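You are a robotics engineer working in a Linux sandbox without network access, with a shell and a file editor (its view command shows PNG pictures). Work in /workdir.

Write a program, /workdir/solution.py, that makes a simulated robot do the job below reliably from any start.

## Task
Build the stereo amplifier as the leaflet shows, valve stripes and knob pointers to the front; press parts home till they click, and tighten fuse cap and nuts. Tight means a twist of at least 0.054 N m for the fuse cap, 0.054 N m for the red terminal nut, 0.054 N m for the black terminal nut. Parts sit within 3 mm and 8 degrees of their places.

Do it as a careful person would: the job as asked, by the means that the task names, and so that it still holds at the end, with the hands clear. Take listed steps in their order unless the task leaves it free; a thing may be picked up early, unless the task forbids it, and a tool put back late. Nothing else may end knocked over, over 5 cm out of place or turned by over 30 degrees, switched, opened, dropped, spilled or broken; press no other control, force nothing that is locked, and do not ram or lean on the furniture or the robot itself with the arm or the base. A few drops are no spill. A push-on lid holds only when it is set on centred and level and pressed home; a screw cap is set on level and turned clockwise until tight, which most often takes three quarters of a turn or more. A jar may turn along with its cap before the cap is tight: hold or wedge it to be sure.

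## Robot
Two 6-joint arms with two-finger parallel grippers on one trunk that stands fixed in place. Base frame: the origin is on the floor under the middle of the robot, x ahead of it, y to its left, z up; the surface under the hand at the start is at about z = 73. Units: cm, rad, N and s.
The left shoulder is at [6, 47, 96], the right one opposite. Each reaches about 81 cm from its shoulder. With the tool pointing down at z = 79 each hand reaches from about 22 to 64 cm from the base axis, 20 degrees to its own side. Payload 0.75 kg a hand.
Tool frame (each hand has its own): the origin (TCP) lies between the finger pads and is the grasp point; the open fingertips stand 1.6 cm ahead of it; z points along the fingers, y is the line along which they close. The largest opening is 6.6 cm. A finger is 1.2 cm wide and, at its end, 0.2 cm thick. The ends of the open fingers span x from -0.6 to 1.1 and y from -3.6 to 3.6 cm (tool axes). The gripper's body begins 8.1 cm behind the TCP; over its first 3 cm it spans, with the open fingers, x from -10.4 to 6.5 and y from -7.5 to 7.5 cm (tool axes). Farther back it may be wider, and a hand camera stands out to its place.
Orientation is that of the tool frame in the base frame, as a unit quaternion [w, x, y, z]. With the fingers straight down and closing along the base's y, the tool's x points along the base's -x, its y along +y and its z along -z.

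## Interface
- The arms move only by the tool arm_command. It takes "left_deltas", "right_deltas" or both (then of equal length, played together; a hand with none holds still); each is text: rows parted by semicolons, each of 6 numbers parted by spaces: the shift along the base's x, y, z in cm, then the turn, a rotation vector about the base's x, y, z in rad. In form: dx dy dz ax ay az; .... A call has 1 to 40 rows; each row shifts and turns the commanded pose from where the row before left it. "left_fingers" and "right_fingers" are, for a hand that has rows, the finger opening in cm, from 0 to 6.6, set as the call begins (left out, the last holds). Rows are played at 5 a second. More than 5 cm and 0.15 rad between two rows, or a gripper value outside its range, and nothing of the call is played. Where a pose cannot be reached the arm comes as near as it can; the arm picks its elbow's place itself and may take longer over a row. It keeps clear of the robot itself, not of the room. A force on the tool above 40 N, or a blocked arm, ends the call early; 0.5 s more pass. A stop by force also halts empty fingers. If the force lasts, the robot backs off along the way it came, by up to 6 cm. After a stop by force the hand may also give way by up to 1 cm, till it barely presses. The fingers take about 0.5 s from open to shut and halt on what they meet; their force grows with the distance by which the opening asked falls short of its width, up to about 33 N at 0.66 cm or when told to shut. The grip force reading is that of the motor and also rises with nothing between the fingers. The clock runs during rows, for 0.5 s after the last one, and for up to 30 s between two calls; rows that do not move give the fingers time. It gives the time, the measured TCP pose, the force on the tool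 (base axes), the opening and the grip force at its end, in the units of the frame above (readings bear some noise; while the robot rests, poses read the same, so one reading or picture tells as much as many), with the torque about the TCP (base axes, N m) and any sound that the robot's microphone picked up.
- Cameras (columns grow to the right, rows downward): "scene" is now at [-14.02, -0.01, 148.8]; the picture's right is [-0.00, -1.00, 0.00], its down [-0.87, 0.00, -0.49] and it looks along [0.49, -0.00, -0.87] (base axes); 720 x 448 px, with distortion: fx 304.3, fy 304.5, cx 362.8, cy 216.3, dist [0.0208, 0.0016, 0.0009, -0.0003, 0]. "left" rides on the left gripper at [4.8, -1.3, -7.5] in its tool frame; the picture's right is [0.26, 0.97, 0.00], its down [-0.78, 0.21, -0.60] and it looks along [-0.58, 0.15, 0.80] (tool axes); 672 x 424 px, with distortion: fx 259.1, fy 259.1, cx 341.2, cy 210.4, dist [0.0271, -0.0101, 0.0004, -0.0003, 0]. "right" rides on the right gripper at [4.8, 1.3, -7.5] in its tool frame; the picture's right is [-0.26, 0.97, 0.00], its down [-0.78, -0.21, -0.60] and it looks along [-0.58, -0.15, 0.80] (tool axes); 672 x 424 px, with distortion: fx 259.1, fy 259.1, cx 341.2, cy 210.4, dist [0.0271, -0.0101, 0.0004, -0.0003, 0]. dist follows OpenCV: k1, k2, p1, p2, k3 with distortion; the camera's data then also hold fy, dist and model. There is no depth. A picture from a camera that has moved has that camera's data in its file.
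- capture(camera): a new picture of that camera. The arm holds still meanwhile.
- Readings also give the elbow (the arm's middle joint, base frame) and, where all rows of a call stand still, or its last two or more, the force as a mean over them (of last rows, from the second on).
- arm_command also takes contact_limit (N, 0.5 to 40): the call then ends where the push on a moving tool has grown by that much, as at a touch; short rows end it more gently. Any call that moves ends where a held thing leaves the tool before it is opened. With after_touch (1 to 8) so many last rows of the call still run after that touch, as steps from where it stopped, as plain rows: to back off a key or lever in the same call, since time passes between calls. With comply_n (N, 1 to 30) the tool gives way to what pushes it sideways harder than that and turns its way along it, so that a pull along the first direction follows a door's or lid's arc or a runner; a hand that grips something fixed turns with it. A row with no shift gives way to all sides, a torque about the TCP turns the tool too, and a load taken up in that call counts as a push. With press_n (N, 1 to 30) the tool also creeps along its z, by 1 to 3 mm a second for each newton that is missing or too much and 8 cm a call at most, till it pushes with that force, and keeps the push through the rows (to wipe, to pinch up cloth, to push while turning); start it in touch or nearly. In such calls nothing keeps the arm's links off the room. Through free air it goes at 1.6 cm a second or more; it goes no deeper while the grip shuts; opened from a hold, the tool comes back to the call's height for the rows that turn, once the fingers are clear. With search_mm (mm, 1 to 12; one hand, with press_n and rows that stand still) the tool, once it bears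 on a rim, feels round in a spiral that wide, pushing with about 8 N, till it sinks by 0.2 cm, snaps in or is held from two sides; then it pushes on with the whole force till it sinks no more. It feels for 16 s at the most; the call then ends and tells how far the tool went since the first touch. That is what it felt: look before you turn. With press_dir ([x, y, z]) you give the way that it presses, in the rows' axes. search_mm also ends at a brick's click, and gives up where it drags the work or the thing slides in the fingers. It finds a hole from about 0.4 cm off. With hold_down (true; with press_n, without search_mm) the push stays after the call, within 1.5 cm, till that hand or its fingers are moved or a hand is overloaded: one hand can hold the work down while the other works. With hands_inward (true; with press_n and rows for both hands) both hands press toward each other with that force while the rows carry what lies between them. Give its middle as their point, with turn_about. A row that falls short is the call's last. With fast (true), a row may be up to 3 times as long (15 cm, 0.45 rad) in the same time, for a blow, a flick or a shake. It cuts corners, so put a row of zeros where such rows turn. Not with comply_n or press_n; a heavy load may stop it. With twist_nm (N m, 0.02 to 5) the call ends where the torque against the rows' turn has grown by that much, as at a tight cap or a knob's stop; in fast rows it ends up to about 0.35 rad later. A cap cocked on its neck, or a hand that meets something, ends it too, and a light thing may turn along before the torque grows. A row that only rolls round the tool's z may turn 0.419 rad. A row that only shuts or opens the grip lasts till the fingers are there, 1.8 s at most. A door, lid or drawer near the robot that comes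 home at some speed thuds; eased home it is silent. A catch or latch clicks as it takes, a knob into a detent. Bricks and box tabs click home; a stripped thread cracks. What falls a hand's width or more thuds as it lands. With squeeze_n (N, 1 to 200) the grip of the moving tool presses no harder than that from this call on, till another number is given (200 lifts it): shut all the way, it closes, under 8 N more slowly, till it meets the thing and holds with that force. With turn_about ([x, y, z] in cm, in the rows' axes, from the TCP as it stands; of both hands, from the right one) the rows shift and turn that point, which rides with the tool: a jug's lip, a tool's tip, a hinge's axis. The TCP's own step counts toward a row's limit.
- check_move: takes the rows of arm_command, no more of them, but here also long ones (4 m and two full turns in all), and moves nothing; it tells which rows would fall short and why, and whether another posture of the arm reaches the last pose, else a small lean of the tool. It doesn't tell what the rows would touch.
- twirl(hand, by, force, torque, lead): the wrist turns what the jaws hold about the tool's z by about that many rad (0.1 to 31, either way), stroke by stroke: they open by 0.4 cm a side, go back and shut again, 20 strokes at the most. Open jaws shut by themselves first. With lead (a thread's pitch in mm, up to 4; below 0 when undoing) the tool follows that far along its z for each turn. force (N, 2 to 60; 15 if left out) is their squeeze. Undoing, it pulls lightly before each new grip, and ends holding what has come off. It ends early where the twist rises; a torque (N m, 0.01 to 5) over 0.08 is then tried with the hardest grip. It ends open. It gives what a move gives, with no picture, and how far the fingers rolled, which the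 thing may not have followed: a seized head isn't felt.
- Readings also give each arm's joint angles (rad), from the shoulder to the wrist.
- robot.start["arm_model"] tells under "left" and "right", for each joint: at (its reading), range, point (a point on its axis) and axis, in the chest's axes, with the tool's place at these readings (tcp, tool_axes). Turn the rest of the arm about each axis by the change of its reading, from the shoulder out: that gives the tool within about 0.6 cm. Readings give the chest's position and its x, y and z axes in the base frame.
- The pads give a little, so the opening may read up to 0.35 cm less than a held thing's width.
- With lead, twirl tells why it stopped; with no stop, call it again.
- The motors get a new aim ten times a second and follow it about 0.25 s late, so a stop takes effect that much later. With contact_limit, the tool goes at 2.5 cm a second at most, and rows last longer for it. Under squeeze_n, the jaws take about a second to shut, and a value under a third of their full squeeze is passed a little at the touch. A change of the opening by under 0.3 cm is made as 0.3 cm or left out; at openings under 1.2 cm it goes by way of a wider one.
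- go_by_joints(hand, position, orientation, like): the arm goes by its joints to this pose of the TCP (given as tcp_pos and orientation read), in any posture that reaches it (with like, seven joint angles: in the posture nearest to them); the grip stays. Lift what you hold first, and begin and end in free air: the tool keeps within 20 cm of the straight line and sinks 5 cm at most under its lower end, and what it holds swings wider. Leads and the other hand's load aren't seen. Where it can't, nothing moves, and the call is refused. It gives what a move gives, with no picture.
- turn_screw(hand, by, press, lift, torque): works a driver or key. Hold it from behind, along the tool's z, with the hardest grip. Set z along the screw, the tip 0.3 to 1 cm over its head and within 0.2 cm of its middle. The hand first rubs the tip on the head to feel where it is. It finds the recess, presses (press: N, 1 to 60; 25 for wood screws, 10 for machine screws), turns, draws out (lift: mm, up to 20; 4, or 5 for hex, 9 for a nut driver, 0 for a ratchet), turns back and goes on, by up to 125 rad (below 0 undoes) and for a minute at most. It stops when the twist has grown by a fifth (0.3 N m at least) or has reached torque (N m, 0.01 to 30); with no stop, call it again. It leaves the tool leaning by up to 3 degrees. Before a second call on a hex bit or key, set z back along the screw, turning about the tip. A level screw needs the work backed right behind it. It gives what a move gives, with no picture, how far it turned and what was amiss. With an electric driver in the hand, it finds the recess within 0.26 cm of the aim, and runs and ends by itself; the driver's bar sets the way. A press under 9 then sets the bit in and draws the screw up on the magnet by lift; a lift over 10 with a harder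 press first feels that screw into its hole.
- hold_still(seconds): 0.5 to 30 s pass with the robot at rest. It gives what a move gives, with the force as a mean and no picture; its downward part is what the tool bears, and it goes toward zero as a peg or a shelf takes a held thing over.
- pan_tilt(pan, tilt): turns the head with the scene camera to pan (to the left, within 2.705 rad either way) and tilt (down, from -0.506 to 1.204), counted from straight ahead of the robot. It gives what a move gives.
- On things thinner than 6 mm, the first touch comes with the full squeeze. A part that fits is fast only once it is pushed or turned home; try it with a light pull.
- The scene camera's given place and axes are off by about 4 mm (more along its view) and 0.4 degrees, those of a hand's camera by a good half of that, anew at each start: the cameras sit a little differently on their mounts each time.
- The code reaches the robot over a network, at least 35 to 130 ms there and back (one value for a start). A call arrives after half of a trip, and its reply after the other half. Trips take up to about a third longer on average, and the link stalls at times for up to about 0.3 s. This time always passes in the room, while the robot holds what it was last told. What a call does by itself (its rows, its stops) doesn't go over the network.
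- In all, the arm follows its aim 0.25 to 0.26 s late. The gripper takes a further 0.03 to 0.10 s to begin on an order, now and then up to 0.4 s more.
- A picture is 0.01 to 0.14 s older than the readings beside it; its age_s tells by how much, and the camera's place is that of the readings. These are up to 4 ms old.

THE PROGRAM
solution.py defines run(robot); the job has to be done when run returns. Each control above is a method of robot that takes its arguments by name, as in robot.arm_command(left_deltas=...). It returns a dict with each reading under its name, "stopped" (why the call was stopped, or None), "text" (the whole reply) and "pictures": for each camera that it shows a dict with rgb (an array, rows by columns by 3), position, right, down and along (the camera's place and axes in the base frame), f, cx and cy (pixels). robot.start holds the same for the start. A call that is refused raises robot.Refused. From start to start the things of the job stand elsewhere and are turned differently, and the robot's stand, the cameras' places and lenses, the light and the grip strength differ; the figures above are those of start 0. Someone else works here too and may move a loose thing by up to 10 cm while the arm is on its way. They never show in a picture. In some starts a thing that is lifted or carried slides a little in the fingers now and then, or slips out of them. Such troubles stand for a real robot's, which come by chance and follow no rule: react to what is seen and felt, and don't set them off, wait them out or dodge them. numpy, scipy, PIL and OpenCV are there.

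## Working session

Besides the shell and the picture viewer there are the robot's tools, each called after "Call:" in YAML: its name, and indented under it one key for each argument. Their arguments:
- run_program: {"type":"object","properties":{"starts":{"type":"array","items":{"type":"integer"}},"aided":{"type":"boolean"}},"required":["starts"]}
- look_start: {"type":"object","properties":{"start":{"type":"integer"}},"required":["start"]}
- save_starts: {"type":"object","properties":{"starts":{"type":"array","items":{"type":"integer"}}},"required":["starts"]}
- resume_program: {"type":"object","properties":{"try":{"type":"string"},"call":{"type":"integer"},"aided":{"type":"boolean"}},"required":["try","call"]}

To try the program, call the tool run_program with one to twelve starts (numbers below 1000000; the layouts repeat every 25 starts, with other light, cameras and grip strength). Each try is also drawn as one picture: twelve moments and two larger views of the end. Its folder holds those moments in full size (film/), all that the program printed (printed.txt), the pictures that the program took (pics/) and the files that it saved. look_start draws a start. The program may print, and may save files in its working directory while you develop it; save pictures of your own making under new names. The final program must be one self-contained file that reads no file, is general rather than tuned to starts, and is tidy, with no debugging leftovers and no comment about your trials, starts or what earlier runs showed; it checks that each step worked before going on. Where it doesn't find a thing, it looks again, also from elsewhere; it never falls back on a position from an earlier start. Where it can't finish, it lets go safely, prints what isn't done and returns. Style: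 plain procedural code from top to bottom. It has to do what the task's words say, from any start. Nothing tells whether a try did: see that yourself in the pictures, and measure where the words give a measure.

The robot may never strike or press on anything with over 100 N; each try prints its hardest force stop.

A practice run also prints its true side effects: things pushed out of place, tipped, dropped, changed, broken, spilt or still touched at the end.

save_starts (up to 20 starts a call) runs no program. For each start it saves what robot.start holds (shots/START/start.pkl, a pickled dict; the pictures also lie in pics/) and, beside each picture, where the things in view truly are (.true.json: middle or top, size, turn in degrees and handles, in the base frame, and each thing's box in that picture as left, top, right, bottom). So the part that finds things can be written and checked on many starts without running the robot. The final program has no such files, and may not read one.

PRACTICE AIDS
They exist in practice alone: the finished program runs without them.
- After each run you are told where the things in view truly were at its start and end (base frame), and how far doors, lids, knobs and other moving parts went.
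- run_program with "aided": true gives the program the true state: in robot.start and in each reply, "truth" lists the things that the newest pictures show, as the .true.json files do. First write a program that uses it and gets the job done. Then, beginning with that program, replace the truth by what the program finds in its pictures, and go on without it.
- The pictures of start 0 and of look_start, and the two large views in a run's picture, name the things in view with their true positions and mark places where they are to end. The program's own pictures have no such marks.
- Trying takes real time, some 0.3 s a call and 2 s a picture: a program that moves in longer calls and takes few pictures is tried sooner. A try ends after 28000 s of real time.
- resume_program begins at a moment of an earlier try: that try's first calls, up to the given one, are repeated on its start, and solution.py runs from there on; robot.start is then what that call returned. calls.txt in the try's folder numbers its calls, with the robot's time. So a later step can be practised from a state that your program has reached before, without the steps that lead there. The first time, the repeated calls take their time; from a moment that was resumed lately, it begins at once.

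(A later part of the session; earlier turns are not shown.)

```bash
cd /workdir && cat src/40*.py src/42*.py src/45*.py src/50*.py
```

```text
# ---------------------------------------------------------------------------
# The chassis and what stands fixed around it. The origin is on the chassis' top
# plate under the middle valve socket, and its front faces -x.
# ---------------------------------------------------------------------------

PANEL, WHITE, BLACK, HOLE = (150, 165, 155), (245, 240, 230), (62, 62, 66), (15, 12, 10)
RED, BRASS, BROWN, WOOD = (200, 65, 65), (225, 185, 70), (115, 75, 65), (235, 185, 135)
MAT, TABLE, STEEL = (105, 145, 180), (195, 198, 192), (215, 212, 210)
MAT_LEVEL, TABLE_LEVEL = -5.2, -6.2
MAT_X, MAT_Y = (-18.56, 14.15), (-43.78, 43.78)
TABLE_HEIGHT = 73.0
# The x and z of the front edge of the deck that the arms stand on, in the base frame.
DECK_EDGE = np.array([18.0, 83.1])


def chassis_model():
    solids = [box(0.8, 0, MAT_LEVEL, 0, 19.9, 33.94, PANEL, fillet=0.25, weight=0.1),
              box(6.9, 0, 0, 6.2, 6.0, 6.8, BLACK, weight=0),
              cylinder(-6.4, 0, 0, 1.05, 0.94, BLACK),
              cylinder(-6.4, 0, 1.05, 1.75, 0.57, BRASS),
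              cylinder(-6.4, 0, 1.75, 1.76, 0.35, HOLE),
              cylinder(-4.2, -15, 0, 0.75, 1.0, STEEL, weight=0.5),
              cylinder(-4.2, -15, 0.75, 0.76, 0.5, (100, 110, 100))]
    for y in (-10.5, 0, 10.5):
        solids += [cylinder(0, y, 0, 1.45, 1.69, WHITE), box(-2.15, y, 0, 0.01, 0.92, 0.43, WHITE)]
        solids += [cylinder(0.88 * np.cos(a), y + 0.88 * np.sin(a), 1.45, 1.46, 0.13, BLACK, weight=0.5)
                   for a in (np.arange(8) + 0.5) * np.pi / 4]
    for side in (-1, 1):
        solids += [cylinder(-2.6, 5.3 * side, 0.05, 0.92, 1.18, WHITE),
                   cylinder(-2.6, 5.3 * side, 0, 0.05, 1.52, WHITE, weight=0.5),
                   box(-4.55, 5.3 * side, 0, 0.01, 0.92, 0.43, WHITE),
                   cylinder(-5.93, 9.8 * side, 0.2, 1.56, 0.24, BRASS, weight=0.1),
                   cylinder(-6.0, 9.8 * side, 0, 0.15, 0.55, STEEL, weight=0),
                   cylinder(7, 7 * side, 0, 1.15, 1.79, (190, 188, 185), weight=0.3),
                   cylinder(7, 7 * side, 1.15, 1.16, 1.51, (110, 120, 110), weight=0.3),
                   box(7, 13.3 * side, 0, 1.15, 5.15, 5.15, BROWN)]
        solids += [cylinder(7, 13.3 * side + y, 1.15, 1.16, 0.36, BRASS, weight=0.5) for y in (-1.5, 1.5)]
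        solids += [cylinder(x, 16.3 * side, 0, 0.05, 0.25, WHITE, weight=0.1) for x in (-8.5, 10.1)]
    for x, colour in ((-6.4, BLACK), (-1.8, RED)):
        solids += [cylinder(x, 15, 0, 0.7, 0.89, colour), cylinder(x, 15, 0.7, 1.75, 0.23, BRASS, weight=0.5)]
    return joined(solids)


def bench_model():
    middle, depth, width = np.mean(MAT_X), np.ptp(MAT_X), np.ptp(MAT_Y)
    solids = [box(middle, 0, MAT_LEVEL - 0.02, MAT_LEVEL, depth, width, MAT),
              box(middle, 0, TABLE_LEVEL, MAT_LEVEL - 0.02, depth, width, (170, 150, 120), weight=0),
              box(16.3, 0, TABLE_LEVEL - 3, TABLE_LEVEL, 79.6, 124, TABLE, weight=0),
              box(-17.45, 34, MAT_LEVEL, MAT_LEVEL + 0.01, 1.1, 16, WHITE, weight=0),
              box(7.3, 31.47, MAT_LEVEL, -3.65, 5.0, 20.94, WOOD),
              box(7.3, -31.48, MAT_LEVEL, -4.04, 4.0, 21.96, WOOD)]
    solids += [box(-1.7, 37.5 * side, MAT_LEVEL, -3.9, 5.4, 5.4, WOOD, weight=0.3) for side in (-1, 1)]
    return joined(solids)


def surroundings_model():
    """What the arms keep clear of besides the bench: the wall, the leaflet, the bin and their own deck."""
    leaflet = placed(box(0.5, 22.7, 0, 31, 1.5, 44, SHINY), frame((23.6, 0, TABLE_LEVEL), rot(0.365 * Y)))
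    room_around = joined([leaflet, box(0, 71.5, -30, 90, 200, 20, SHINY), box(56, 0, -30, 90, 42, 200, SHINY)])
    feet = [cylinder(*shoulder(hand)[:2], 83, 92, 9.5, SHINY) for hand in SIDE]
    return joined([placed(room_around, WORLD["bench"]), box(DECK_EDGE[0] - 30, 0, 70, DECK_EDGE[1], 60, 122, SHINY)] + feet)
# ---------------------------------------------------------------------------
# The parts. A part's origin is the middle of the face that it is seated on; as
# fitted, its z points up and its stripe or pointer faces -x.
# ---------------------------------------------------------------------------

BLUE, CREAM, GREEN, IRON = (50, 80, 165), (240, 225, 190), (40, 150, 55), (85, 85, 92)
EBONY, GOLD = (60, 50, 48), (200, 160, 60)


def kind(solids, radius, grips, rise, proud, fastening="click", symmetry=24):
    """Its radius and the heights to grip it at, the best first; how high over its seat it meets the rim,
    and how high it stands there before it is fastened; and its number of like ways round."""
    model = joined(solids)
    foot, top = height_span(model)
    return {"model": model, "radius": radius, "grips": grips, "rise": rise, "proud": proud, "fastening": fastening,
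            "symmetry": symmetry, "foot": foot, "top": top}


def rod(low, high, radius, colour, **more):
    return cylinder(0, 0, low, high, radius, colour, **more)


def nut(colour):
    return kind([rod(0.33, 1.58, 0.88, colour), rod(0, 0.33, 0.6, colour), rod(-0.005, 1.585, 0.24, HOLE)],
                0.88, (1.05,), 1.05, 0.6, "screw")


def valve(bulb, dome, plate, mica, base, **handling):
    """A valve, from the profiles of its glass, the heights and size of its plate, and its base."""
    return kind([lathed(bulb, GLASS, weight=0.5), lathed(bulb[-1:] + dome, SHINY), box(0, 0, *plate, IRON, weight=0.5)]
                + [rod(z, z + 0.03, mica, SHINY, weight=0.5) for z in (plate[0] - 0.03, plate[1])] + base,
                symmetry=1, **handling)


def octal_base(colour):
    return [rod(0, 1.95, 1.53, colour), box(-1.57, 0, 0.16, 1.93, 0.02, 0.44, WHITE),
            rod(-1.35, 0, 0.95, SHINY, weight=0)]


KINDS = {
    "cartridge fuse": kind([rod(0.63, 2.56, 0.29, GLASS), rod(0, 0.63, 0.3, SHINY), rod(2.56, 3.19, 0.3, SHINY)],
                           0.3, (2.75,), 1.65, 0.4, "loose"),
    "pilot lamp jewel": kind([rod(0, 0.87, 0.89, SHINY), rod(-0.63, 0, 0.47, SHINY),
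                              lathed([(0.87, 0.75), (1.32, 0.56), (1.51, 0.1)], GREEN)],
                             0.89, (0.5,), 0.63, 0.2),
    "fuse cap": kind([rod(0, 2.48, 0.97, BLACK), rod(-0.005, 0.1, 0.6, HOLE)], 0.97, (1.6, 1.0, 2.0), 0.7, 0.35, "screw"),
    "black terminal nut": nut(BLACK),
    "red terminal nut": nut(RED),
    "pointer knob": kind([lathed([(0, 1.43), (1.92, 1.37), (2.09, 1.23)], CREAM),
                          box(-0.73, 0, 2.09, 2.11, 1.32, 0.26, BLACK)], 1.43, (1.3,), 1.4, 0.2, symmetry=1),
    "output transformer": kind([box(0, 0, 0, 5.06, 5.12, 5.12, IRON, fillet=0.3), box(0, 0, 5.06, 5.08, 0.6, 4, GOLD)]
                               + [cylinder(0, y, -1.05, 0, 0.17, BRASS) for y in (-1.5, 1.5)],
                               2.56, (2.7, 3.8, 1.5), 1.05, 0.27, symmetry=2),
    "smoothing capacitor": kind([rod(0, 5.78, 1.46, BLUE, fillet=0.15), rod(5.78, 5.8, 1.2, WHITE)],
                                1.46, (4.0, 2.8, 4.9, 1.4), 1.15, 0.1),
    "valve shield": kind([rod(0, 6.27, 1.38, SHINY), rod(-0.005, 0.1, 1.25, BLACK), rod(6.2, 6.275, 0.56, HOLE)],
                         1.38, (4.4, 3.1, 5.4, 1.5), 5.9, 0.2),
    "small driver valve": valve([(0, 1.04), (4.1, 1.04)], [(4.62, 0.74), (4.93, 0.2)], (0.73, 3.3, 0.59, 1.27), 0.81,
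                                [box(-1.05, 0, 0.15, 1.95, 0.02, 0.43, SHINY, weight=0.3),
                                 rod(-0.65, 0, 0.6, SHINY, weight=0)],
                                radius=1.04, grips=(1.4, 2.4, 3.5), rise=0.65, proud=0.33),
    "output valve": valve([(1.95, 1.46), (6.8, 1.46)], [(7.62, 1.2), (7.92, 0.5)], (2.82, 5.95, 1.0, 1.73), 1.2,
                          octal_base(EBONY), radius=1.46, grips=(4.6, 6.0), rise=1.35, proud=0.2),
    "rectifier valve": valve([(1.95, 1.4), (4.84, 1.93), (5.93, 1.99), (7.6, 1.61)], [(8.63, 1.07), (9.12, 0.23)],
                             (2.95, 6.55, 1.0, 1.78), 1.18, octal_base(BROWN),
                             radius=1.97, grips=(5.4,), rise=1.35, proud=0.2),
}

# The leaflet's steps: each part and its seat on the chassis.
STEPS = [("cartridge fuse", (-6.4, 0, 0.1)),
         ("fuse cap", (-6.4, 0, 1.05)), ("pilot lamp jewel", (-4.2, -15, 0.75)),
         ("red terminal nut", (-1.8, 15, 0.7)), ("black terminal nut", (-6.4, 15, 0.7)),
         ("pointer knob", (-6, -9.8, 0.2)), ("pointer knob", (-6, 9.8, 0.2)),
         ("output transformer", (7, -13.3, 1.15)), ("output transformer", (7, 13.3, 1.15)),
         ("smoothing capacitor", (7, -7, 0.05)), ("smoothing capacitor", (7, 7, 0.05)),
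         ("small driver valve", (-2.6, 5.3, 0.92)), ("small driver valve", (-2.6, -5.3, 0.92)),
         ("valve shield", (-2.6, 5.3, 0.05)), ("valve shield", (-2.6, -5.3, 0.05)),
         ("output valve", (0, -10.5, 1.45)), ("rectifier valve", (0, 0, 1.45)), ("output valve", (0, 10.5, 1.45))]

# The holes of the racks: where a part that stands in one has its origin.
RACK_HOLES = [("output valve", (7.3, 39, -3.65)), ("output valve", (7.3, 31.5, -3.65)),
              ("rectifier valve", (7.3, 24, -3.65)),
              ("small driver valve", (7.3, -23, -4.04)), ("small driver valve", (7.3, -29.5, -4.04)),
              ("cartridge fuse", (7.3, -35.5, MAT_LEVEL)), ("pilot lamp jewel", (7.3, -40.5, -4.04))]


def on_bench(position, turn=None):
    return WORLD["bench"] @ frame(position, turn)


def on_chassis(position):
    return WORLD["chassis"] @ frame(position)


def place_chassis(pose):
    """Notes where the chassis stands; what is fitted goes along with it."""
    for part in WORLD["parts"]:
        if part["fitted"]:
            part["pose"] = pose @ inverse(WORLD["chassis"]) @ part["pose"]
    WORLD["chassis"] = pose
    WORLD["fixtures"] = joined([placed(chassis_model(), pose), placed(bench_model(), WORLD["bench"])])


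def new_part(name, pose):
    return dict(KINDS[name], name=name, pose=pose, hand=None, fitted=False)


def part_pose(part):
    """Where a part is. The pose of a held part is kept in its hand's tool frame."""
    return true_tool(part["hand"]) @ part["pose"] if part["hand"] else part["pose"]


def middle_of(part, pose=None):
    return apply(part_pose(part) if pose is None else pose, Z * part["top"] / 2)


def parts_model(*left_out):
    return joined([chosen(WORLD["fixtures"], slice(0))]
                  + [placed(part["model"], part_pose(part)) for part in WORLD["parts"]
                     if not any(part is other for other in left_out)])


def obstacles(*left_out):
    return joined([WORLD["fixtures"], WORLD["surroundings"], parts_model(*left_out)])
# ---------------------------------------------------------------------------
# The shape of a hand, in its tool frame.
# ---------------------------------------------------------------------------

FINGERTIP = np.array([0.35, 0.0, 1.55])
WIDE_OPEN = 6.6
# Sections of a finger: z, its span along x, and how far out from the tip its two faces lie.
FINGER = np.array([[1.55, -0.12, 0.8, 0.0, 0.12], [-3.3, -2.15, 1.8, 0.5, 2.3], [-4.3, -2.55, 2.65, 0.6, 2.6],
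                   [-5.4, -2.9, 2.85, 0.7, 2.75], [-6.1, -2.1, 2.05, 0.75, 2.75], [-8.0, -2.1, 2.05, 0.75, 2.75]])


def hand_balls():
    """Balls that fill a shut hand, and which way each moves as it opens. Those far from the tip are padded."""
    balls = []
    for z, count in ((1.5, 3), (1.05, 3), (0.5, 2), (-0.2, 2), (-1.1, 2), (-2.2, 2), (-3.5, 3), (-5.0, 3), (-7.0, 2)):
        left, right, inner, outer = (np.interp(-z, -FINGER[:, 0], column) for column in FINGER.T[1:])
        half = (outer - inner) / 2
        balls += [(x, side * (inner + half), z, 1.15 * half, side)
                  for x in np.linspace(left + half, right - half, count) for side in (-1, 1)]
    balls += [(x, y, -9.3, 1.8, 0) for x in (-1.6, 0.9) for y in np.linspace(-6.2, 6.2, 6)]
    balls += [(x, y, z, radius, 0) for y in (-1.4, 1.4) for x, z, radius in (
        (5.15, -8.2, 1.0), (-9.6, -10.3, 0.55), (-10.3, -11.9, 1.0), (-7.8, -11.8, 1.9))]
    balls += [(-5, 0, -12, 1.8, 0), (-1.3, 0, -12.5, 3, 0), (0, 0, -16, 4.3, 0), (0, 0, -20, 3.8, 0)]
    balls = np.array(balls)
    balls[:, 3] += 0.03 * np.linalg.norm(balls[:, :3] - FINGERTIP, axis=1)
    return balls[:, :4], np.outer(balls[:, 4], (0, 0.5, 0, 0))


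SHUT_HAND, HAND_SPREAD = hand_balls()
HAND_BODY = SHUT_HAND[HAND_SPREAD[:, 1] == 0]


def moved_balls(poses, balls):
    """Balls carried by a pose, or by each of several poses."""
    points = balls[..., :3] @ np.swapaxes(poses[..., :3, :3], -1, -2) + poses[..., None, :3, 3]
    return np.concatenate([points, np.broadcast_to(balls[..., 3:], points.shape[:-1] + (1,))], -1)


def finger_pieces(opening):
    """The corners of small blocks that cover both fingers."""
    heights = np.array([1.6, 1.1, 0.6, 0, -0.7, -1.5, -2.4, -3.3, -4.3, -5.4, -6.1, -8])
    left, right, inner, outer = (np.interp(-heights, -FINGER[:, 0], column) for column in FINGER.T[1:])
    across = np.linspace(left - 0.1, right + 0.1, 4)
    return np.array([[(across[i + a, k + b], side * (opening / 2 + y), heights[k + b])
                      for a in (0, 1) for b in (0, 1) for y in (inner[k + b] - 0.08, outer[k + b] + 0.25)]
                     for i in range(3) for k in range(len(heights) - 1) for side in (-1, 1)])
# ---------------------------------------------------------------------------
# Driving the arms. The joints sag and trail their aims by their friction, and
# their readings are off by amounts that are estimated from pictures of the bench.
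# ---------------------------------------------------------------------------

WORLD = {}
ARMS = {}
# For each joint, in rad or rad per N m: sag under weight, friction, its growth with weight, give under a push.
SAG = np.array([0, 2.3, 1.9, 6, 6, 0]) * 1e-3
FRICTION = np.array([2.3, 7.5, 6, 2.2, 3.6, 2.8]) * 1e-3
LOAD_FRICTION = np.array([0, 1.1, 0.5, 2, 2.5, 0]) * 1e-3
GIVE = np.array([4.5, 4.5, 5, 18, 18, 30]) * 1e-3
# Joint offsets, camera mount (shift, turn) and arm base (shift, turn).
ERROR_SPREAD = np.repeat([0.015, 0.06, 0.2, 0.004, 1.5, 0.012], 3)
TOUCH = 5.5
STILL = np.zeros(6)
NEIGHBOURS = np.mgrid[-4:5, -4:5, -4:5].reshape(3, -1).T


def read_joints(reply, hand):
    """Joint angles, sharpened by the finer readings of the tool and the elbow."""
    q = np.delete(np.array(reply[hand + "_joint angles"], float), 2)
    tool, points, axes = arm_chain(hand, q)
    elbow = np.cross(axes, points[2] - points) * (np.arange(6) < 2)[:, None]
    slopes = np.vstack([np.cross(axes, tool[:3, 3] - points).T, elbow.T, 10 * np.eye(6)])
    misses = np.r_[reply[hand + "_tcp_pos"] - tool[:3, 3], reply[hand + "_elbow"] - points[2], np.zeros(6)]
    return q + np.linalg.lstsq(slopes, misses, rcond=None)[0]


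def note_readings(reply):
    for hand, arm in ARMS.items():
        arm.update(q=read_joints(reply, hand), opening=reply[hand + "_opening"],
                   force=np.array(reply[hand + "_force"], float))
    for line in reply["text"].splitlines():
        if line.startswith("heard"):
            WORLD["clicks"] += line.count("snap") + line.count("click") - line.count("pop")


def usual_slack(hand, q):
    """The leads of the aim at which each joint begins to turn back, and to turn on."""
    tool, points, axes = arm_chain(hand, q)
    weights = ((7.8, 0.35 * points[0] + 0.65 * points[2], 1), (10.9, (points[2] + points[3]) / 2, 2),
               (11.0, points[3] + 8.6 * tool[:3, 2], 4))
    load = sum(np.sum(np.cross(middle - points, -Z * weight / 100) * axes, 1) * (np.arange(6) <= last)
               for weight, middle, last in weights)
    return np.outer((-1, 1), FRICTION + LOAD_FRICTION * np.abs(load)) - SAG * load


def set_up_arms(robot):
    WORLD.clear()
    WORLD.update(robot=robot, parts=[], clicks=0, dice=np.random.default_rng(0))
    for hand in SIDE:
        q = read_joints(robot.start, hand)
        mount = inverse(tool_pose(hand, q)) @ stated_camera_pose(robot.start["pictures"][hand])
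        slack = usual_slack(hand, q)
        ARMS[hand] = {"aim": q + slack.mean(0), "slack": slack, "heading": np.zeros(6), "stated mount": mount,
                      "errors": np.zeros(18), "doubt": np.diag(ERROR_SPREAD ** 2), "sightings": [],
                      "local error": np.eye(4), "load": None}
    note_readings(robot.start)


def base_error(hand):
    arm = ARMS[hand]
    shift, turn = arm["errors"][12:15], arm["errors"][15:]
    return arm["local error"] @ frame(shoulder(hand) + shift, rot(turn)) @ frame(-shoulder(hand))


def true_tool(hand, q=None):
    """Where the tool truly is at the given, or else the present, joint readings."""
    arm = ARMS[hand]
    return base_error(hand) @ tool_pose(hand, (arm["q"] if q is None else q) + arm["errors"][:6])


def camera_mount(hand):
    return nudged(ARMS[hand]["stated mount"], ARMS[hand]["errors"][6:12])


def clear_of_deck(hand, q):
    """Whether the robot, which goes by its readings alone, will find its hand clear of its own deck."""
    angles = q.reshape(-1, 6) * np.where([1, 0, 0, 1, 0, 1], -SIDE[hand], 1)
    if not len(angles):
        return np.zeros(q.shape[:-1], bool)
    upper = Rotation.from_euler("ZY", angles[:, :2])
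    lower = upper * Rotation.from_euler("Y", angles[:, 2:3] - np.pi / 2)
    wrist = shoulder(hand) + upper.apply(UPPER_ARM) + lower.apply(FOREARM * X)
    turn = (lower * Rotation.from_euler("XYX", angles[:, 3:])).as_matrix() @ FLANGE_TO_TOOL
    points = wrist[:, ::2, None] + turn[:, ::2] @ (HAND_BODY[:, :3] + WRIST_TO_TCP * Z).T
    gaps = np.linalg.norm((points - DECK_EDGE[:, None]).clip(0), axis=1) - HAND_BODY[:, 3]
    return (gaps.min(1) > 0.4).reshape(q.shape[:-1])


def joints_for(hand, poses, margin=0.05):
    """The joint readings at which the tool truly has each pose; NaN where it is out of reach."""
    q = inverse_kinematics(hand, inverse(base_error(hand)) @ poses, ARMS[hand]["errors"][:6], margin)
    return np.where(clear_of_deck(hand, np.nan_to_num(q))[..., None], q, np.nan)


def point_slopes(hand, point):
    """How a point of the tool moves with each joint."""
    tool, points, axes = arm_chain(hand, ARMS[hand]["q"] + ARMS[hand]["errors"][:6])
    return np.cross(axes, apply(tool, point) - points)


def command(hand, rows, fingers=None, **options):
    if fingers is not None:
        options[hand + "_fingers"] = float(np.clip(fingers, 0, WIDE_OPEN))
    text = "; ".join(" ".join("%.5f" % value for value in row) for row in rows)
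    reply = WORLD["robot"].arm_command(**{hand + "_deltas": text}, **options)
    note_readings(reply)
    reply["cut short"] = bool(reply["stopped"]) or "out of reach" in reply["text"]
    if reply["cut short"]:
        slack = usual_slack(hand, ARMS[hand]["q"])
        ARMS[hand].update(aim=ARMS[hand]["q"] + slack.mean(0), slack=slack, heading=np.zeros(6))
    return reply


def play(hand, aims, pace=1.0, rest=0, **options):
    """Sends the arm's aim through the given joint angles, then lets it rest for some rows."""
    arm = ARMS[hand]
    rows, pose = [], tool_pose(hand, arm["aim"])
    for aim in aims:
        step = difference(tool_pose(hand, aim), pose)
        count = 1 + int(max(np.linalg.norm(step[:3]) / 4, np.linalg.norm(step[3:]) / 0.135,
                            np.abs(aim - arm["aim"]).max() / 0.22) / pace)
        while True:
            poses = [pose] + [tool_pose(hand, q) for q in np.linspace(arm["aim"], aim, count + 1)[1:]]
            steps = np.array([difference(b, a) for a, b in zip(poses, poses[1:])])
            if np.all(np.linalg.norm(steps.reshape(-1, 2, 3), axis=2) < (4.8, 0.145)):
                break
            count += 1
        rows += list(steps)
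        arm["aim"], pose = aim, poses[-1]
    rows += [STILL] * rest
    for first in range(0, len(rows), 40):
        reply = command(hand, rows[first:first + 40], **options)
        if reply["cut short"]:
            break
    return reply


def drive(hand, path, **options):
    """Moves through joint readings, with each aim set ahead by the joints' slack."""
    arm = ARMS[hand]
    aims, before, heading = [], arm["q"], arm["heading"]
    for q in path:
        heading = np.where(np.abs(q - before) > 0.002, np.sign(q - before), heading)
        slack = usual_slack(hand, q)
        aims.append(q + slack.mean(0) + heading * np.ptp(slack, axis=0) / 2)
        before = q
    reply = play(hand, aims, **options)
    if not reply["cut short"]:
        miss = (path[-1] - arm["q"]) * (options.get("rest", 0) > 0 and abs(bearing(hand)) < 9)
        play_share = 0.7 * miss.clip(-0.012, 0.012)
        arm.update(slack=slack + play_share, aim=arm["aim"] - miss + play_share, heading=heading)
    return reply


def learn_slack(hand, before):
    """In free air, a joint that has just moved is at one end of its slack, and none is beyond it."""
    arm = ARMS[hand]
    moved, lead = arm["q"] - before, arm["aim"] - arm["q"]
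    for j in range(6):
        end = int(lead[j] > arm["slack"][:, j].mean())
        way, surplus = 2 * end - 1, lead[j] - arm["slack"][end, j]
        if moved[j] * way > 0.0015 or surplus * way > 0:
            arm["slack"][slice(None) if way == arm["heading"][j] else end, j] += surplus
        if moved[j] * way > 0.0015:
            arm["heading"][j] = way


def shift_aim(hand, shifts):
    """Shifts the aim by the given steps. Tells whether they were played."""
    aim = inverse_kinematics(hand, shifted(tool_pose(hand, ARMS[hand]["aim"]), np.sum(shifts, 0)), 0, -0.15)
    if np.isnan(aim[0]) or command(hand, [np.r_[shift, 0, 0, 0] for shift in shifts] + [STILL])["cut short"]:
        return False
    ARMS[hand]["aim"] = aim
    return True


def shift_to(hand, point, target):
    """Brings a point of the tool to a place nearby. The aim is only shifted, as turns are played coarsely."""
    arm = ARMS[hand]
    tool, points, axes = arm_chain(hand, arm["aim"])
    per_shift = np.linalg.inv(np.hstack([np.cross(axes, tool[:3, 3] - points), axes]))[:3]
    slopes = point_slopes(hand, point)
    miss = target - apply(true_tool(hand), point)
    shift, before = miss, arm["q"]
    for step in (0.3, 0.1, 0.04, 0.015):
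        shifts = shift + step * NEIGHBOURS
        lead = arm["aim"] - arm["q"] + shifts @ per_shift
        left = (miss - (lead - lead.clip(*arm["slack"])) @ slopes) * (1, 1, 0.3)
        shift = shifts[np.argmin(np.sum(left ** 2 + 0.004 * (shifts - miss) ** 2, 1))]
    count = 1 + int(np.linalg.norm(shift) / 0.7)
    played = shift_aim(hand, [shift / count] * count)
    if played and -TOUCH - 2.5 < bearing(hand) < TOUCH:
        learn_slack(hand, before)
    return played


def bearing(hand):
    """How hard the tool bears down, in N, going by the shoulder's torque. Friction adds a little."""
    _, points, axes = arm_chain(hand, ARMS[hand]["q"])
    lever = np.cross(axes[1], points[3] - points[1])
    return lever @ ARMS[hand]["force"] / lever[2]
```

```bash
cd /workdir && cat src/52*.py src/55*.py src/56*.py src/57*.py
```

```text
# ---------------------------------------------------------------------------
# Paths that keep clear of the bench, the parts and the other arm.
# ---------------------------------------------------------------------------

def arm_balls(hand, q, opening, loaded=True):
    """Balls that fill a hand, its forearm and what it holds."""
    arm = ARMS[hand]
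    tool, points, _ = arm_chain(hand, q + arm["errors"][:6])
    balls = [moved_balls(tool, SHUT_HAND + opening * HAND_SPREAD),
             np.column_stack([np.linspace(points[3], points[2], 6)[1:], np.full(5, 4.5)])]
    if loaded and arm["load"]:
        part = arm["load"]
        radius = np.linalg.norm(part["model"]["half"][0, :2]) if part["symmetry"] == 2 else part["radius"]
        heights = np.linspace(part["foot"] + 0.6 * radius, part["top"] - 0.6 * radius, 5)
        balls.append(moved_balls(tool @ part["pose"], np.array([(0, 0, z, radius) for z in heights])))
    return moved_balls(base_error(hand), np.vstack(balls))


def arm_model(hand):
    balls = arm_balls(hand, ARMS[hand]["q"], ARMS[hand]["opening"])
    return joined([solid(BALL, b[:3], [b[3] + 1.3] * 3, SHINY, weight=0) for b in balls if b[3] > 0.4])


def all_obstacles(hand):
    return joined([obstacles(ARMS[hand]["load"]), arm_model(OTHER[hand])])


def rising(hand, q, height):
    """Joint readings that lift the tool straight up, or about the shoulder where that is out of reach."""
    path, count = [q], int(np.ceil(height / 2))
    for _ in range(count):
        pose = true_tool(hand, path[-1])
        lifted = joints_for(hand, shifted(pose, Z * height / count))
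        if np.isnan(lifted[0]):
            lifted = path[-1].copy()
            lifted[1] -= height / count / np.linalg.norm(pose[:3, 3] - shoulder(hand))
        path.append(lifted)
    return path


def way_to(hand, start, goal, opening, model):
    """Joint readings that lead up, across and down to the goal with as much room as its ends allow, or None."""
    ups, downs = rising(hand, start, 16), rising(hand, goal, 16)
    own = [room(model, np.array([arm_balls(hand, q, opening) for q in path]), 2) for path in (ups, downs)]
    usable = [np.minimum.accumulate(r.min(1)) > min(r[0].min(), 0.5) - 0.15 for r in own]
    most = np.min([r[some].max(0) for r, some in zip(own, usable)], 0) - 0.15
    for i, j in sorted(itertools.product((0, 1, 2, 4, 6, 8), repeat=2), key=sum):
        count = 2 + int(np.abs(ups[i] - downs[j]) @ (50, 40, 30, 15, 15, 10) / 3)
        needed = most.clip(-0.6, min(1.2, 0.1 * count))
        if usable[0][i] and usable[1][j] and np.all(np.minimum(own[0][i], own[1][j]) > needed):
            across = np.linspace(ups[i], downs[j], count)
            balls = np.array([arm_balls(hand, q, opening) for q in across])
            if np.all(room(model, balls, 2) > needed) and clear_of_deck(hand, across[1:]).all():
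                return ups[1:i + 1] + downs[j::-1]
    return None


def any_way_to(hand, goal, opening):
    """A way to the goal, if need be by a place of retreat from either end; or None."""
    start, model = ARMS[hand]["q"], all_obstacles(hand)
    path = way_to(hand, start, goal, opening, model)
    retreats = [home_joints(hand)]
    for tool in (true_tool(hand), true_tool(hand, goal)):
        retreats += [joints_for(hand, shifted(tool, 6 * way + Z)) for way in (-tool[:3, 2], X, -X, Y, -Y)]
    for q in retreats:
        if not path and np.isfinite(q[0]) and room(model, arm_balls(hand, q, opening), 2).min() > 1:
            first = way_to(hand, start, q, opening, model)
            second = first and way_to(hand, q, goal, opening, model)
            path = second and first + second
    return path


def home_joints(hand):
    return inverse_kinematics(hand, frame((26, 38 * SIDE[hand], 105), DOWN), 0, 0)


def travel(hand, goal, fingers=None):
    """Takes the arm to the given joint readings. Tells whether it got there."""
    arm = ARMS[hand]
    if np.isnan(goal[0]):
        return False
    if np.abs(goal - arm["q"]).max() > 0.3:
        arm["local error"] = np.eye(4)
    for _ in range(3):
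        path = any_way_to(hand, goal, max(arm["opening"], fingers or 0))
        if not path:
            return False
        if drive(hand, path, fingers=fingers, rest=2)["stopped"]:
            lift(hand, 3.0)
        if np.linalg.norm(difference(true_tool(hand, goal), true_tool(hand)) * np.repeat([1, 12], 3)) < 2:
            return True
    return False


def go_home(hand):
    return np.abs(ARMS[hand]["q"] - home_joints(hand)).max() < 0.1 or travel(hand, home_joints(hand))


def make_way(hand):
    """Gets the other arm out of a hand's way."""
    return go_home(OTHER[hand]) or (go_home(hand) and go_home(OTHER[hand]))


def lift(hand, height, **options):
    return drive(hand, rising(hand, ARMS[hand]["q"], height)[1:], pace=0.25, **options)


def height_over(hand, point, goal):
    return apply(true_tool(hand), point)[2] - apply(goal, point)[2]


def offset_from(hand, point, goal):
    return (apply(true_tool(hand), point) - apply(goal, point)) * (1, 1, 0)


def lower(hand, point, goal):
    """Lowers a point of the tool to its place in a goal pose, correcting sideways on the way down."""
    for _ in range(22):
        height = height_over(hand, point, goal)
        if height < 0.08 or bearing(hand) > TOUCH + 2:
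            break
        centred = np.linalg.norm(offset_from(hand, point, goal)) < min(0.06 + 0.2 * height, 0.2)
        step = np.clip(0.45 * height, 0.2, 0.8) if centred else 0.05
        if not shift_to(hand, point, apply(goal, point) + max(height - step, 0) * Z):
            break


def draw_up(hand, point, height, pull=18):
    """Raises a point of the tool straight up, pulling no harder than given. Tells whether it came free."""
    start = true_tool(hand)
    for k in range(30):
        risen = height_over(hand, point, start)
        if risen > height or bearing(hand) < -pull:
            return risen > height
        step = 0.3 + 0.6 * max(risen, 0) * (np.linalg.norm(offset_from(hand, point, start)) < 0.25)
        if not shift_to(hand, point, apply(start, point) + max(risen + step, 0.2 * k) * Z):
            return not lift(hand, height - risen + 0.3)["stopped"]
    return False
# ---------------------------------------------------------------------------
# Finding where a camera is from the bench's edges, and calibrating the arms.
# ---------------------------------------------------------------------------

VIEW_DOUBT = np.diag(np.repeat([0.03, 0.0008], 3) ** 2)
SLIDE_SPREAD = np.array([0.35, 0.35, 1e-4, 1e-6, 1e-6, 0.02])
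# Lines of sight of a hand's camera that pass its open fingers, and how unwelcome each is.
CLEAR_SIGHTS = np.array([(0, -0.5, 1), (0, -0.25, 1), (0, 0.15, 1)])
SIGHT_COSTS = np.array([0, 0.1, 0.5])


def hues(rgb):
    """Brightness and two colour ratios, on scales where a change of light is a shift."""
    red, green, blue = np.moveaxis(np.log(np.maximum(rgb, 0) + 12), -1, 0)
    return np.stack([0.2 * (red + green + blue), 2 * (red - blue), 2 * (2 * green - red - blue)], -1)


def pixel_grid(view, step):
    pixels = np.mgrid[4:view["size"][0]:step, 4:view["size"][1]:step].reshape(2, -1).T.astype(float)
    return pixels[in_sight(view, pixels)]


def best_likeness(view, points, colours, moves):
    """Of several rigid moves of coloured points, the one after which the picture looks most like them."""
    picture = hues(cv2.GaussianBlur(view["image"], (0, 0), 1.5))
    expected = hues(colours)
    scores = []
    for move in moves:
        pixels = project(view, apply(move, points))
        shown = in_sight(view, pixels)
        if shown.mean() < 0.3:
            scores.append(-1)
            continue
        a, b = sample(picture, pixels[shown]), expected[shown]
        a, b = a - a.mean(0), b - b.mean(0)
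        scores.append(np.sum(a * b) / np.sqrt(np.sum(a * a) * np.sum(b * b) + 1e-9))
    return moves[int(np.argmax(scores))]


def roughly_align(view, model, pivot):
    """Turns a view about a pivot until its colours agree with the model."""
    eye, ways = view["pose"][:3, 3], unit(rays(view, pixel_grid(view, 9)))
    first, depth, normal = cast(model, eye, ways)
    colours = shaded(model, first, normal)
    known = (colours[:, 0] >= 0) & (depth < 45)
    points, move = (eye + ways * depth[:, None])[known], np.eye(4)
    for step, count in ((0.045, 4), (0.015, 2)):
        turns = np.array(list(itertools.product(range(-count, count + 1), repeat=3))) * step
        move = best_likeness(view, points, colours[known],
                             [frame(pivot, rot(turn)) @ frame(-pivot) @ move for turn in turns])
    view["pose"] = inverse(move) @ view["pose"]


def align(view, model, others, spans, doubt):
    """Moves a view until the model's edges lie on the picture's. Gives what the picture told."""
    guess, firmness = view["pose"], np.linalg.inv(doubt)
    for span in spans:
        expected = outline(view, model, others, 6 if span > 3 else 4)
        edges = find_edges(view, expected, span)
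        for share in (0.7, 0.5, 0.3, 0.25):
            miss, slope = edge_errors(view, edges)
            slopes = -np.hstack([slope, np.cross(edges["point"] - view["pose"][:3, 3], slope)])
            weight = edges["weight"] * trust(miss, share * span + 0.3) * 2 / span
            told = {"pose": view["pose"], "firmness": slopes.T @ (slopes * weight[:, None]),
                    "pull": slopes.T @ (weight * miss)}
            view["pose"] = nudged(view["pose"], np.linalg.solve(
                told["firmness"] + firmness, told["pull"] - firmness @ difference(view["pose"], guess)))
    told["match"] = np.sum(edges["weight"] * trust(miss, 1.0)) / (expected["weight"].sum() + 10)
    return told


def camera_slopes(hand, q):
    """A hand camera's pose, and how it changes with each of the arm's errors."""
    base = base_error(hand)
    tool, points, axes = arm_chain(hand, q + ARMS[hand]["errors"][:6])
    camera = base @ tool @ camera_mount(hand)
    eye, turn, none = camera[:3, 3], tool[:3, :3], np.zeros((3, 3))
    shifts = [np.cross(axes, eye - apply(base, points)).T, turn, none, np.eye(3),
              np.cross(np.eye(3), eye - shoulder(hand)).T]
    return camera, np.block([shifts, [axes.T, none, turn, none, np.eye(3)]])


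def estimate_errors(hand):
    """Fits the arm's errors to the camera poses that pictures of the bench have told."""
    arm = ARMS[hand]
    settled = len(arm["sightings"]) > 6
    for _ in range(1 if settled else 3):
        firmness = np.diag(ERROR_SPREAD ** -2)
        pull = -firmness @ arm["errors"]
        for told in arm["sightings"]:
            camera, slopes = camera_slopes(hand, told["q"])
            soften = np.linalg.inv(np.eye(6) + told["firmness"] @ VIEW_DOUBT)
            strain = soften @ (told["pull"] + told["firmness"] @ difference(told["pose"], camera))
            weight = 1 / (1 + settled * strain @ VIEW_DOUBT @ strain / 6)
            firmness += weight * slopes.T @ soften @ told["firmness"] @ slopes
            pull += weight * slopes.T @ strain
        arm["doubt"] = np.linalg.inv(firmness)
        arm["errors"] = arm["errors"] + arm["doubt"] @ pull


def mark_robot(view):
    """Notes where, and how far off, a hand's view shows its own fingers and the other arm."""
    blocks = [apply(true_tool(hand), finger_pieces(arm["opening"])) for hand, arm in ARMS.items()]
    other = OTHER[view["hand"]]
    balls = arm_balls(other, ARMS[other]["q"], ARMS[other]["opening"], loaded=False)
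    balls = balls[np.linalg.norm(balls[:, :3] - true_tool(other)[:3, 3], axis=1) > 8.5]
    corners = np.array(list(itertools.product((-0.75, 0.75), repeat=3)))
    blocks = np.vstack(blocks + [balls[:, None, :3] + balls[:, None, 3:] * corners])
    local = apply(inverse(view["pose"]), blocks)
    pixels = (local[..., :2] / np.maximum(local[..., 2:], 0.3) * view["f"] + view["centre"]).astype(np.int32)
    depth = local[..., 2].mean(1)
    for k in np.argsort(-depth)[:np.sum(depth > 0)]:
        cv2.fillConvexPoly(view["robot depth"], cv2.convexHull(pixels[k]), float(depth[k]))


def follow_chassis(view):
    """Moves the chassis to where a view clearly shows it, if it has slid. Tells whether it has."""
    old, model = WORLD["chassis"], chassis_model()
    others = joined([placed(bench_model(), WORLD["bench"]), parts_model()])
    edges = outline(view, placed(model, old), others)
    near = np.linalg.norm(edges["point"] - view["pose"][:3, 3], axis=1) < 25
    if edges["weight"][near].sum() < 60:
        return False
    pivot = frame(np.average(edges["point"], 0, edges["weight"]))
    new, match = fit_pose(model, [view], others, old, pivot, SLIDE_SPREAD, (1.0,))
    if match < 0.5 or np.linalg.norm(difference(new @ inverse(old) @ pivot, pivot) / SLIDE_SPREAD) < 0.3:
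        return False
    before, after = (evidence(placed(model, pose), [view], others) for pose in (old, new))
    log("chassis", difference(new, old), match, before, after)
    if after > 1.5 * max(before, 0) + 10:
        place_chassis(new)
    return WORLD["chassis"] is new


def take_view(hand):
    """A picture from a hand, placed by the bench's edges; it also refines the arm's calibration."""
    arm = ARMS[hand]
    view = make_view(WORLD["robot"].capture(camera=hand)["pictures"][hand])
    arm["local error"] = np.eye(4)
    guess, slopes = camera_slopes(hand, arm["q"])
    doubt = slopes @ arm["doubt"] @ slopes.T + VIEW_DOUBT
    blur = view["f"][0] * math.sqrt(np.trace(doubt[3:, 3:]) + np.trace(doubt[:3, :3]) / 400)
    view.update(pose=guess, hand=hand)
    mark_robot(view)
    if blur > 15:
        roughly_align(view, WORLD["fixtures"], true_tool(hand)[:3, 3])
    spans = [span for span in (14, 9, 6, 4) if span < 3 * blur] + [2.5]
    told = align(view, WORLD["fixtures"], parts_model(), spans, doubt * (4 if blur > 3 else 1))
    if blur < 6 and WORLD["parts"] and follow_chassis(view):
        view["pose"] = guess
        follow_chassis(view)
        told = align(view, WORLD["fixtures"], parts_model(), spans, doubt)
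    view["match"] = told["match"]
    if told["match"] < 0.45:
        view["pose"] = guess
    elif len(arm["sightings"]) < 40 and all(np.abs(arm["q"] - old["q"]).max() > 0.15 for old in arm["sightings"]):
        arm["sightings"].append(dict(told, q=arm["q"]))
        estimate_errors(hand)
    arm["local error"] = view["pose"] @ inverse(camera_slopes(hand, arm["q"])[0])
    return view


def eyes_around(target, distances, elevations):
    """Places from which to look at a target."""
    distance, up, around = (a.ravel() for a in np.meshgrid(distances, np.radians(elevations), SPINS))
    return target + (distance * [np.cos(up) * np.cos(around), np.cos(up) * np.sin(around), np.sin(up)]).T


def share_seen(model, points, eyes):
    """For each eye, the share of the points that the model leaves in sight."""
    return np.mean([cast(model, point, eyes - point)[1] > np.linalg.norm(eyes - point, axis=1)
                    for point in points], 0)


def look_from(hand, target, eyes, costs, novelty=0.0):
    """A view of a target from the cheapest of the given places that the hand's camera can get to, or None."""
    arm, mount = ARMS[hand], camera_mount(hand)
    sights = pointing(CLEAR_SIGHTS @ mount[:3, :3].T)
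    holds = np.array([[rot(roll * Z) @ sight.T for roll in SPINS[::2]] for sight in sights])
    tools = np.tile(np.eye(4), (len(eyes),) + holds.shape[:2] + (1, 1))
    tools[..., :3, :3] = pointing(target - eyes)[:, None, None] @ holds
    tools[..., :3, 3] = eyes[:, None, None] - tools[..., :3, :3] @ mount[:3, 3]
    q = joints_for(hand, tools, 0.1)
    costs = costs[:, None, None] + SIGHT_COSTS[:, None] + 0.3 * posture_cost(q) + 0.1 * np.abs(q - arm["q"]).max(-1)
    for told in arm["sightings"] if novelty else []:
        costs += novelty * np.exp(-np.sum(((q - told["q"]) * (2, 2, 2, 1.5, 1.5, 0.6)) ** 2, -1) / 2)
    order = np.argsort(np.nan_to_num(costs, nan=np.inf), axis=None)[:np.isfinite(costs).sum()]
    model, tries = all_obstacles(hand), 0
    for some in np.array_split(order, 1 + len(order) // 200):
        balls = moved_balls(tools.reshape(-1, 4, 4)[some], SHUT_HAND + WIDE_OPEN * HAND_SPREAD)
        for k in some[room(model, balls, 2).min(-1, initial=2) > 1.3][:3]:
            if travel(hand, q.reshape(-1, 6)[k], WIDE_OPEN):
                return take_view(hand)
            tries += 1
        if tries > 8:
            break
    return None


def find_bench():
    """Finds the chassis, and with it the mat and the racks, with the head's camera."""
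    model = joined([chassis_model(), bench_model()])
    eye = np.array([-40.0, 0, 70])
    ways = unit(np.mgrid[-17:18:1.2, -48:48:1.2, MAT_LEVEL:0:10].reshape(3, -1).T - eye)
    first, depth, normal = cast(model, eye, ways)
    points, colours = eye + ways * depth[:, None], shaded(model, first, normal)
    for pan, tilt in ((0, 0.9), (0.3, 0.8), (-0.3, 0.8)):
        WORLD["robot"].pan_tilt(pan=pan, tilt=tilt)
        view = make_view(WORLD["robot"].capture(camera="scene")["pictures"]["scene"])
        bench = frame((46, 0, TABLE_HEIGHT - TABLE_LEVEL))
        for step, count in ((2.5, 9), (1.0, 2), (0.4, 2)):
            span = range(-count, count + 1)
            moves = [nudged(bench, step * np.array([i, j, 0, 0, 0, 0.03 * k]))
                     for i in span for j in span for k in range(-2, 3)]
            bench = best_likeness(view, points, colours, moves)
        stated = view["pose"]
        told = align(view, placed(model, bench), None, (4, 3, 2), np.diag(np.repeat([1.0, 0.01], 3) ** 2))
        if told["match"] > 0.3:
            bench = stated @ inverse(view["pose"]) @ bench
            WORLD["bench"] = frame((*bench[:2, 3], TABLE_HEIGHT - TABLE_LEVEL), rot(rotvec(bench) * Z))
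            place_chassis(WORLD["bench"])
            WORLD["surroundings"] = surroundings_model()
            return True
    return False
# ---------------------------------------------------------------------------
# Fitting a part's pose to pictures.
# ---------------------------------------------------------------------------

NOISE = np.random.default_rng(0).normal(size=(6, 1200, 6))
RESTING_SPREAD = np.array([0.4, 0.4, 0.25, 0.08, 0.08, 0.2])


def part_edges(view, model, others):
    """The edge points of a part that a view shows. Glass hides nothing."""
    glass = np.all(model["colour"] == GLASS, 1)
    found = [outline(view, chosen(model, ~glass), others, 3.5)]
    if glass.any():
        found.append(outline(view, dict(model, weight=model["weight"] * glass), others, 3.5))
    return joined(found)


def pose_slopes(slope, points, pivot, spread):
    """How each edge moves in its picture, for a shift along or a turn about each axis of a pivot by its spread."""
    return np.hstack([slope @ pivot[:3, :3], np.cross(points - pivot[:3, 3], slope) @ pivot[:3, :3]]) * spread


def stepped(pose, pivot, step):
    return pivot @ nudged(np.eye(4), step) @ inverse(pivot) @ pose


def search_step(views, outlines, pivot, spread, taken, reach):
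    """The step, in units of the spread, that puts most of the outlines on edges; found by a swarm of guesses."""
    offsets = np.arange(-36, 36.1, 0.75)
    slopes = np.vstack([pose_slopes(edge_slopes(view, edges), edges["point"], pivot, spread)
                        for view, edges in zip(views, outlines)]).astype(np.float32)
    strength = np.vstack([edge_strength(view, edges, offsets) for view, edges in zip(views, outlines)])
    weight = np.concatenate([edges["weight"] for edges in outlines])
    some = slice(0, None, 1 + len(weight) // 400)
    slopes, strength, weight = slopes[some], strength[some], weight[some] / (weight[some].sum() + 5)
    gain = strength / (strength + 20)
    gain -= 0.6 * ndimage.uniform_filter1d(gain, 13)
    blur = reach * np.sqrt(weight @ np.sum(slopes ** 2, 1))
    steps = np.zeros((40, 6))
    for k, noise in enumerate(NOISE):
        size = 1.3 * 0.55 ** k
        steps = np.vstack([steps, np.repeat(steps, 30, 0) + reach * size * noise])
        table = ndimage.gaussian_filter1d(ndimage.maximum_filter1d(gain, 1 + 2 * int(0.2 * blur * size)),
                                          0.5 + 0.2 * blur * size)
        index = ((steps.astype(np.float32) @ slopes.T - offsets[0]) / 0.75 + 0.5).clip(0, len(offsets) - 1)
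        scores = table[np.arange(len(table)), index.astype(int)] @ weight - 0.002 * np.sum((taken + steps) ** 2, 1)
        steps = steps[np.argsort(-scores)[:40]]
    return steps[:5].mean(0)


def fit_pose(model, views, others, guess, pivot, spread, reaches=(1.0, 0.4)):
    """A model's pose near a guess, and the share of its edges that the views confirm."""
    taken = np.zeros(6)
    for reach in reaches + (0,):
        pose = stepped(guess, pivot, taken * spread)
        outlines = [part_edges(view, placed(model, pose), others) for view in views]
        if reach:
            taken += search_step(views, outlines, stepped(pivot, pivot, taken * spread), spread, taken, reach)
    found = [find_edges(view, edges, 2.5) for view, edges in zip(views, outlines)]
    miss, slope = (np.concatenate(column) for column in zip(*map(edge_errors, views, found)))
    found = joined(found)
    slopes = pose_slopes(slope, found["point"], stepped(pivot, pivot, taken * spread), spread)
    for scale in (2.5, 1.8, 1.4, 1.2, 1.2):
        weighted = slopes.T * found["weight"] * trust(miss, scale) * 0.5
        step = np.linalg.solve(weighted @ slopes + np.eye(6), weighted @ miss - taken)
        taken, miss = taken + step, miss - slopes @ step
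    match = found["weight"] @ trust(miss, 2.0) / (joined(outlines)["weight"].sum() + 5)
    return stepped(guess, pivot, taken * spread), match


def evidence(model, views, others):
    """Grows with each edge of a model that the views have, and falls with each that they lack."""
    total = 0
    for view in views if model["weight"].any() else []:
        edges = part_edges(view, model, others)
        strength = edge_strength(view, edges, np.linspace(-1.2, 1.2, 3)).max(1)
        total += edges["weight"] @ (strength / (strength + 12) - 0.42)
    return total


def like_turns(part):
    """The turns of a part that move only its stripe, pointer or pins."""
    if part["symmetry"] == 2:
        middle = frame(Z * part["top"] / 2)
        faces = [turned(angle, Y) for angle in SPINS[::6]] + [turned(angle, X) for angle in SPINS[6::12]]
        return [middle @ face @ turned(spin, Z) @ inverse(middle) for face in faces for spin in (0, np.pi / 2)]
    return [turned(spin, Z) for spin in (np.radians(np.arange(0, 360, 8)) if part["symmetry"] == 1 else [0])]


def marks_of(part):
    """Which of a part's solids tell how it is turned about its axis."""
    model = part["model"]
    return ((model["centre"][:, 1] != 0) | (model["form"] == BOX)) & (np.arange(len(model["form"])) > 0)


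def resting_pose(part, views):
    """A part's pose, whichever way round it is; its match; and by how much that way round beats any other."""
    model, others = part["model"], joined([WORLD["fixtures"], parts_model(part)])
    marks = marks_of(part)
    upright = part["symmetry"] == 1 and part["pose"][2, 2] > 0.9
    fits, guess = [], part["pose"]
    for _ in range(1 if upright or part["symmetry"] == 2 or part["fastening"] == "loose" else 3):
        fits.append(fit_pose(chosen(model, ~marks), views, others, guess, frame(middle_of(part, guess)),
                             RESTING_SPREAD)[0])
        guess = fits[-1] @ frame(Z * (part["top"] + part["foot"]), rot(np.pi * Y))
    ways = []
    for pose in fits[-2:]:
        body = evidence(placed(chosen(model, ~marks), pose), views, others)
        ways += [(body + evidence(placed(dict(model, weight=marks * 1.0), pose @ turn), views, others), pose @ turn)
                 for turn in like_turns(part)]
    best, pose = max(ways, key=lambda way: way[0])
    rivals = [score for score, other in ways if np.linalg.norm(difference(other, pose)[3:]) > 0.7]
    pose, match = fit_pose(model, views, others, pose, frame(middle_of(part, pose)), 0.5 * RESTING_SPREAD, (0.5,))
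    return pose, match, best - max(rivals, default=-np.inf)
def calibrate_arms():
    """Each hand looks at the chassis in many postures, from well above it at first."""
    for hand in SIDE:
        drive(hand, [home_joints(hand)])
    for hand, side in SIDE.items():
        target = on_bench((-1, 7 * side, 0))[:3, 3]
        for distance in (24, 22, 18, 16, 16, 16):
            eyes = eyes_around(target, [distance], (45, 60, 75))
            look_from(hand, target, eyes, np.zeros(len(eyes)), novelty=3)
        go_home(hand)


def survey_views(distance, elevations):
    views = []
    for hand, side in SIDE.items():
        for x, y in ((-16, 8), (-16, 26), (-16, 43), (-2, 44), (13, 42), (11, 24), (-3, 26)):
            target = on_bench((x, y * side, MAT_LEVEL))[:3, 3]
            eyes = eyes_around(target, [distance], elevations)
            views.append(look_from(hand, target, eyes, -3 * eyes[:, 2] / distance, novelty=0.5))
        go_home(hand)
    return [view for view in views if view]
```

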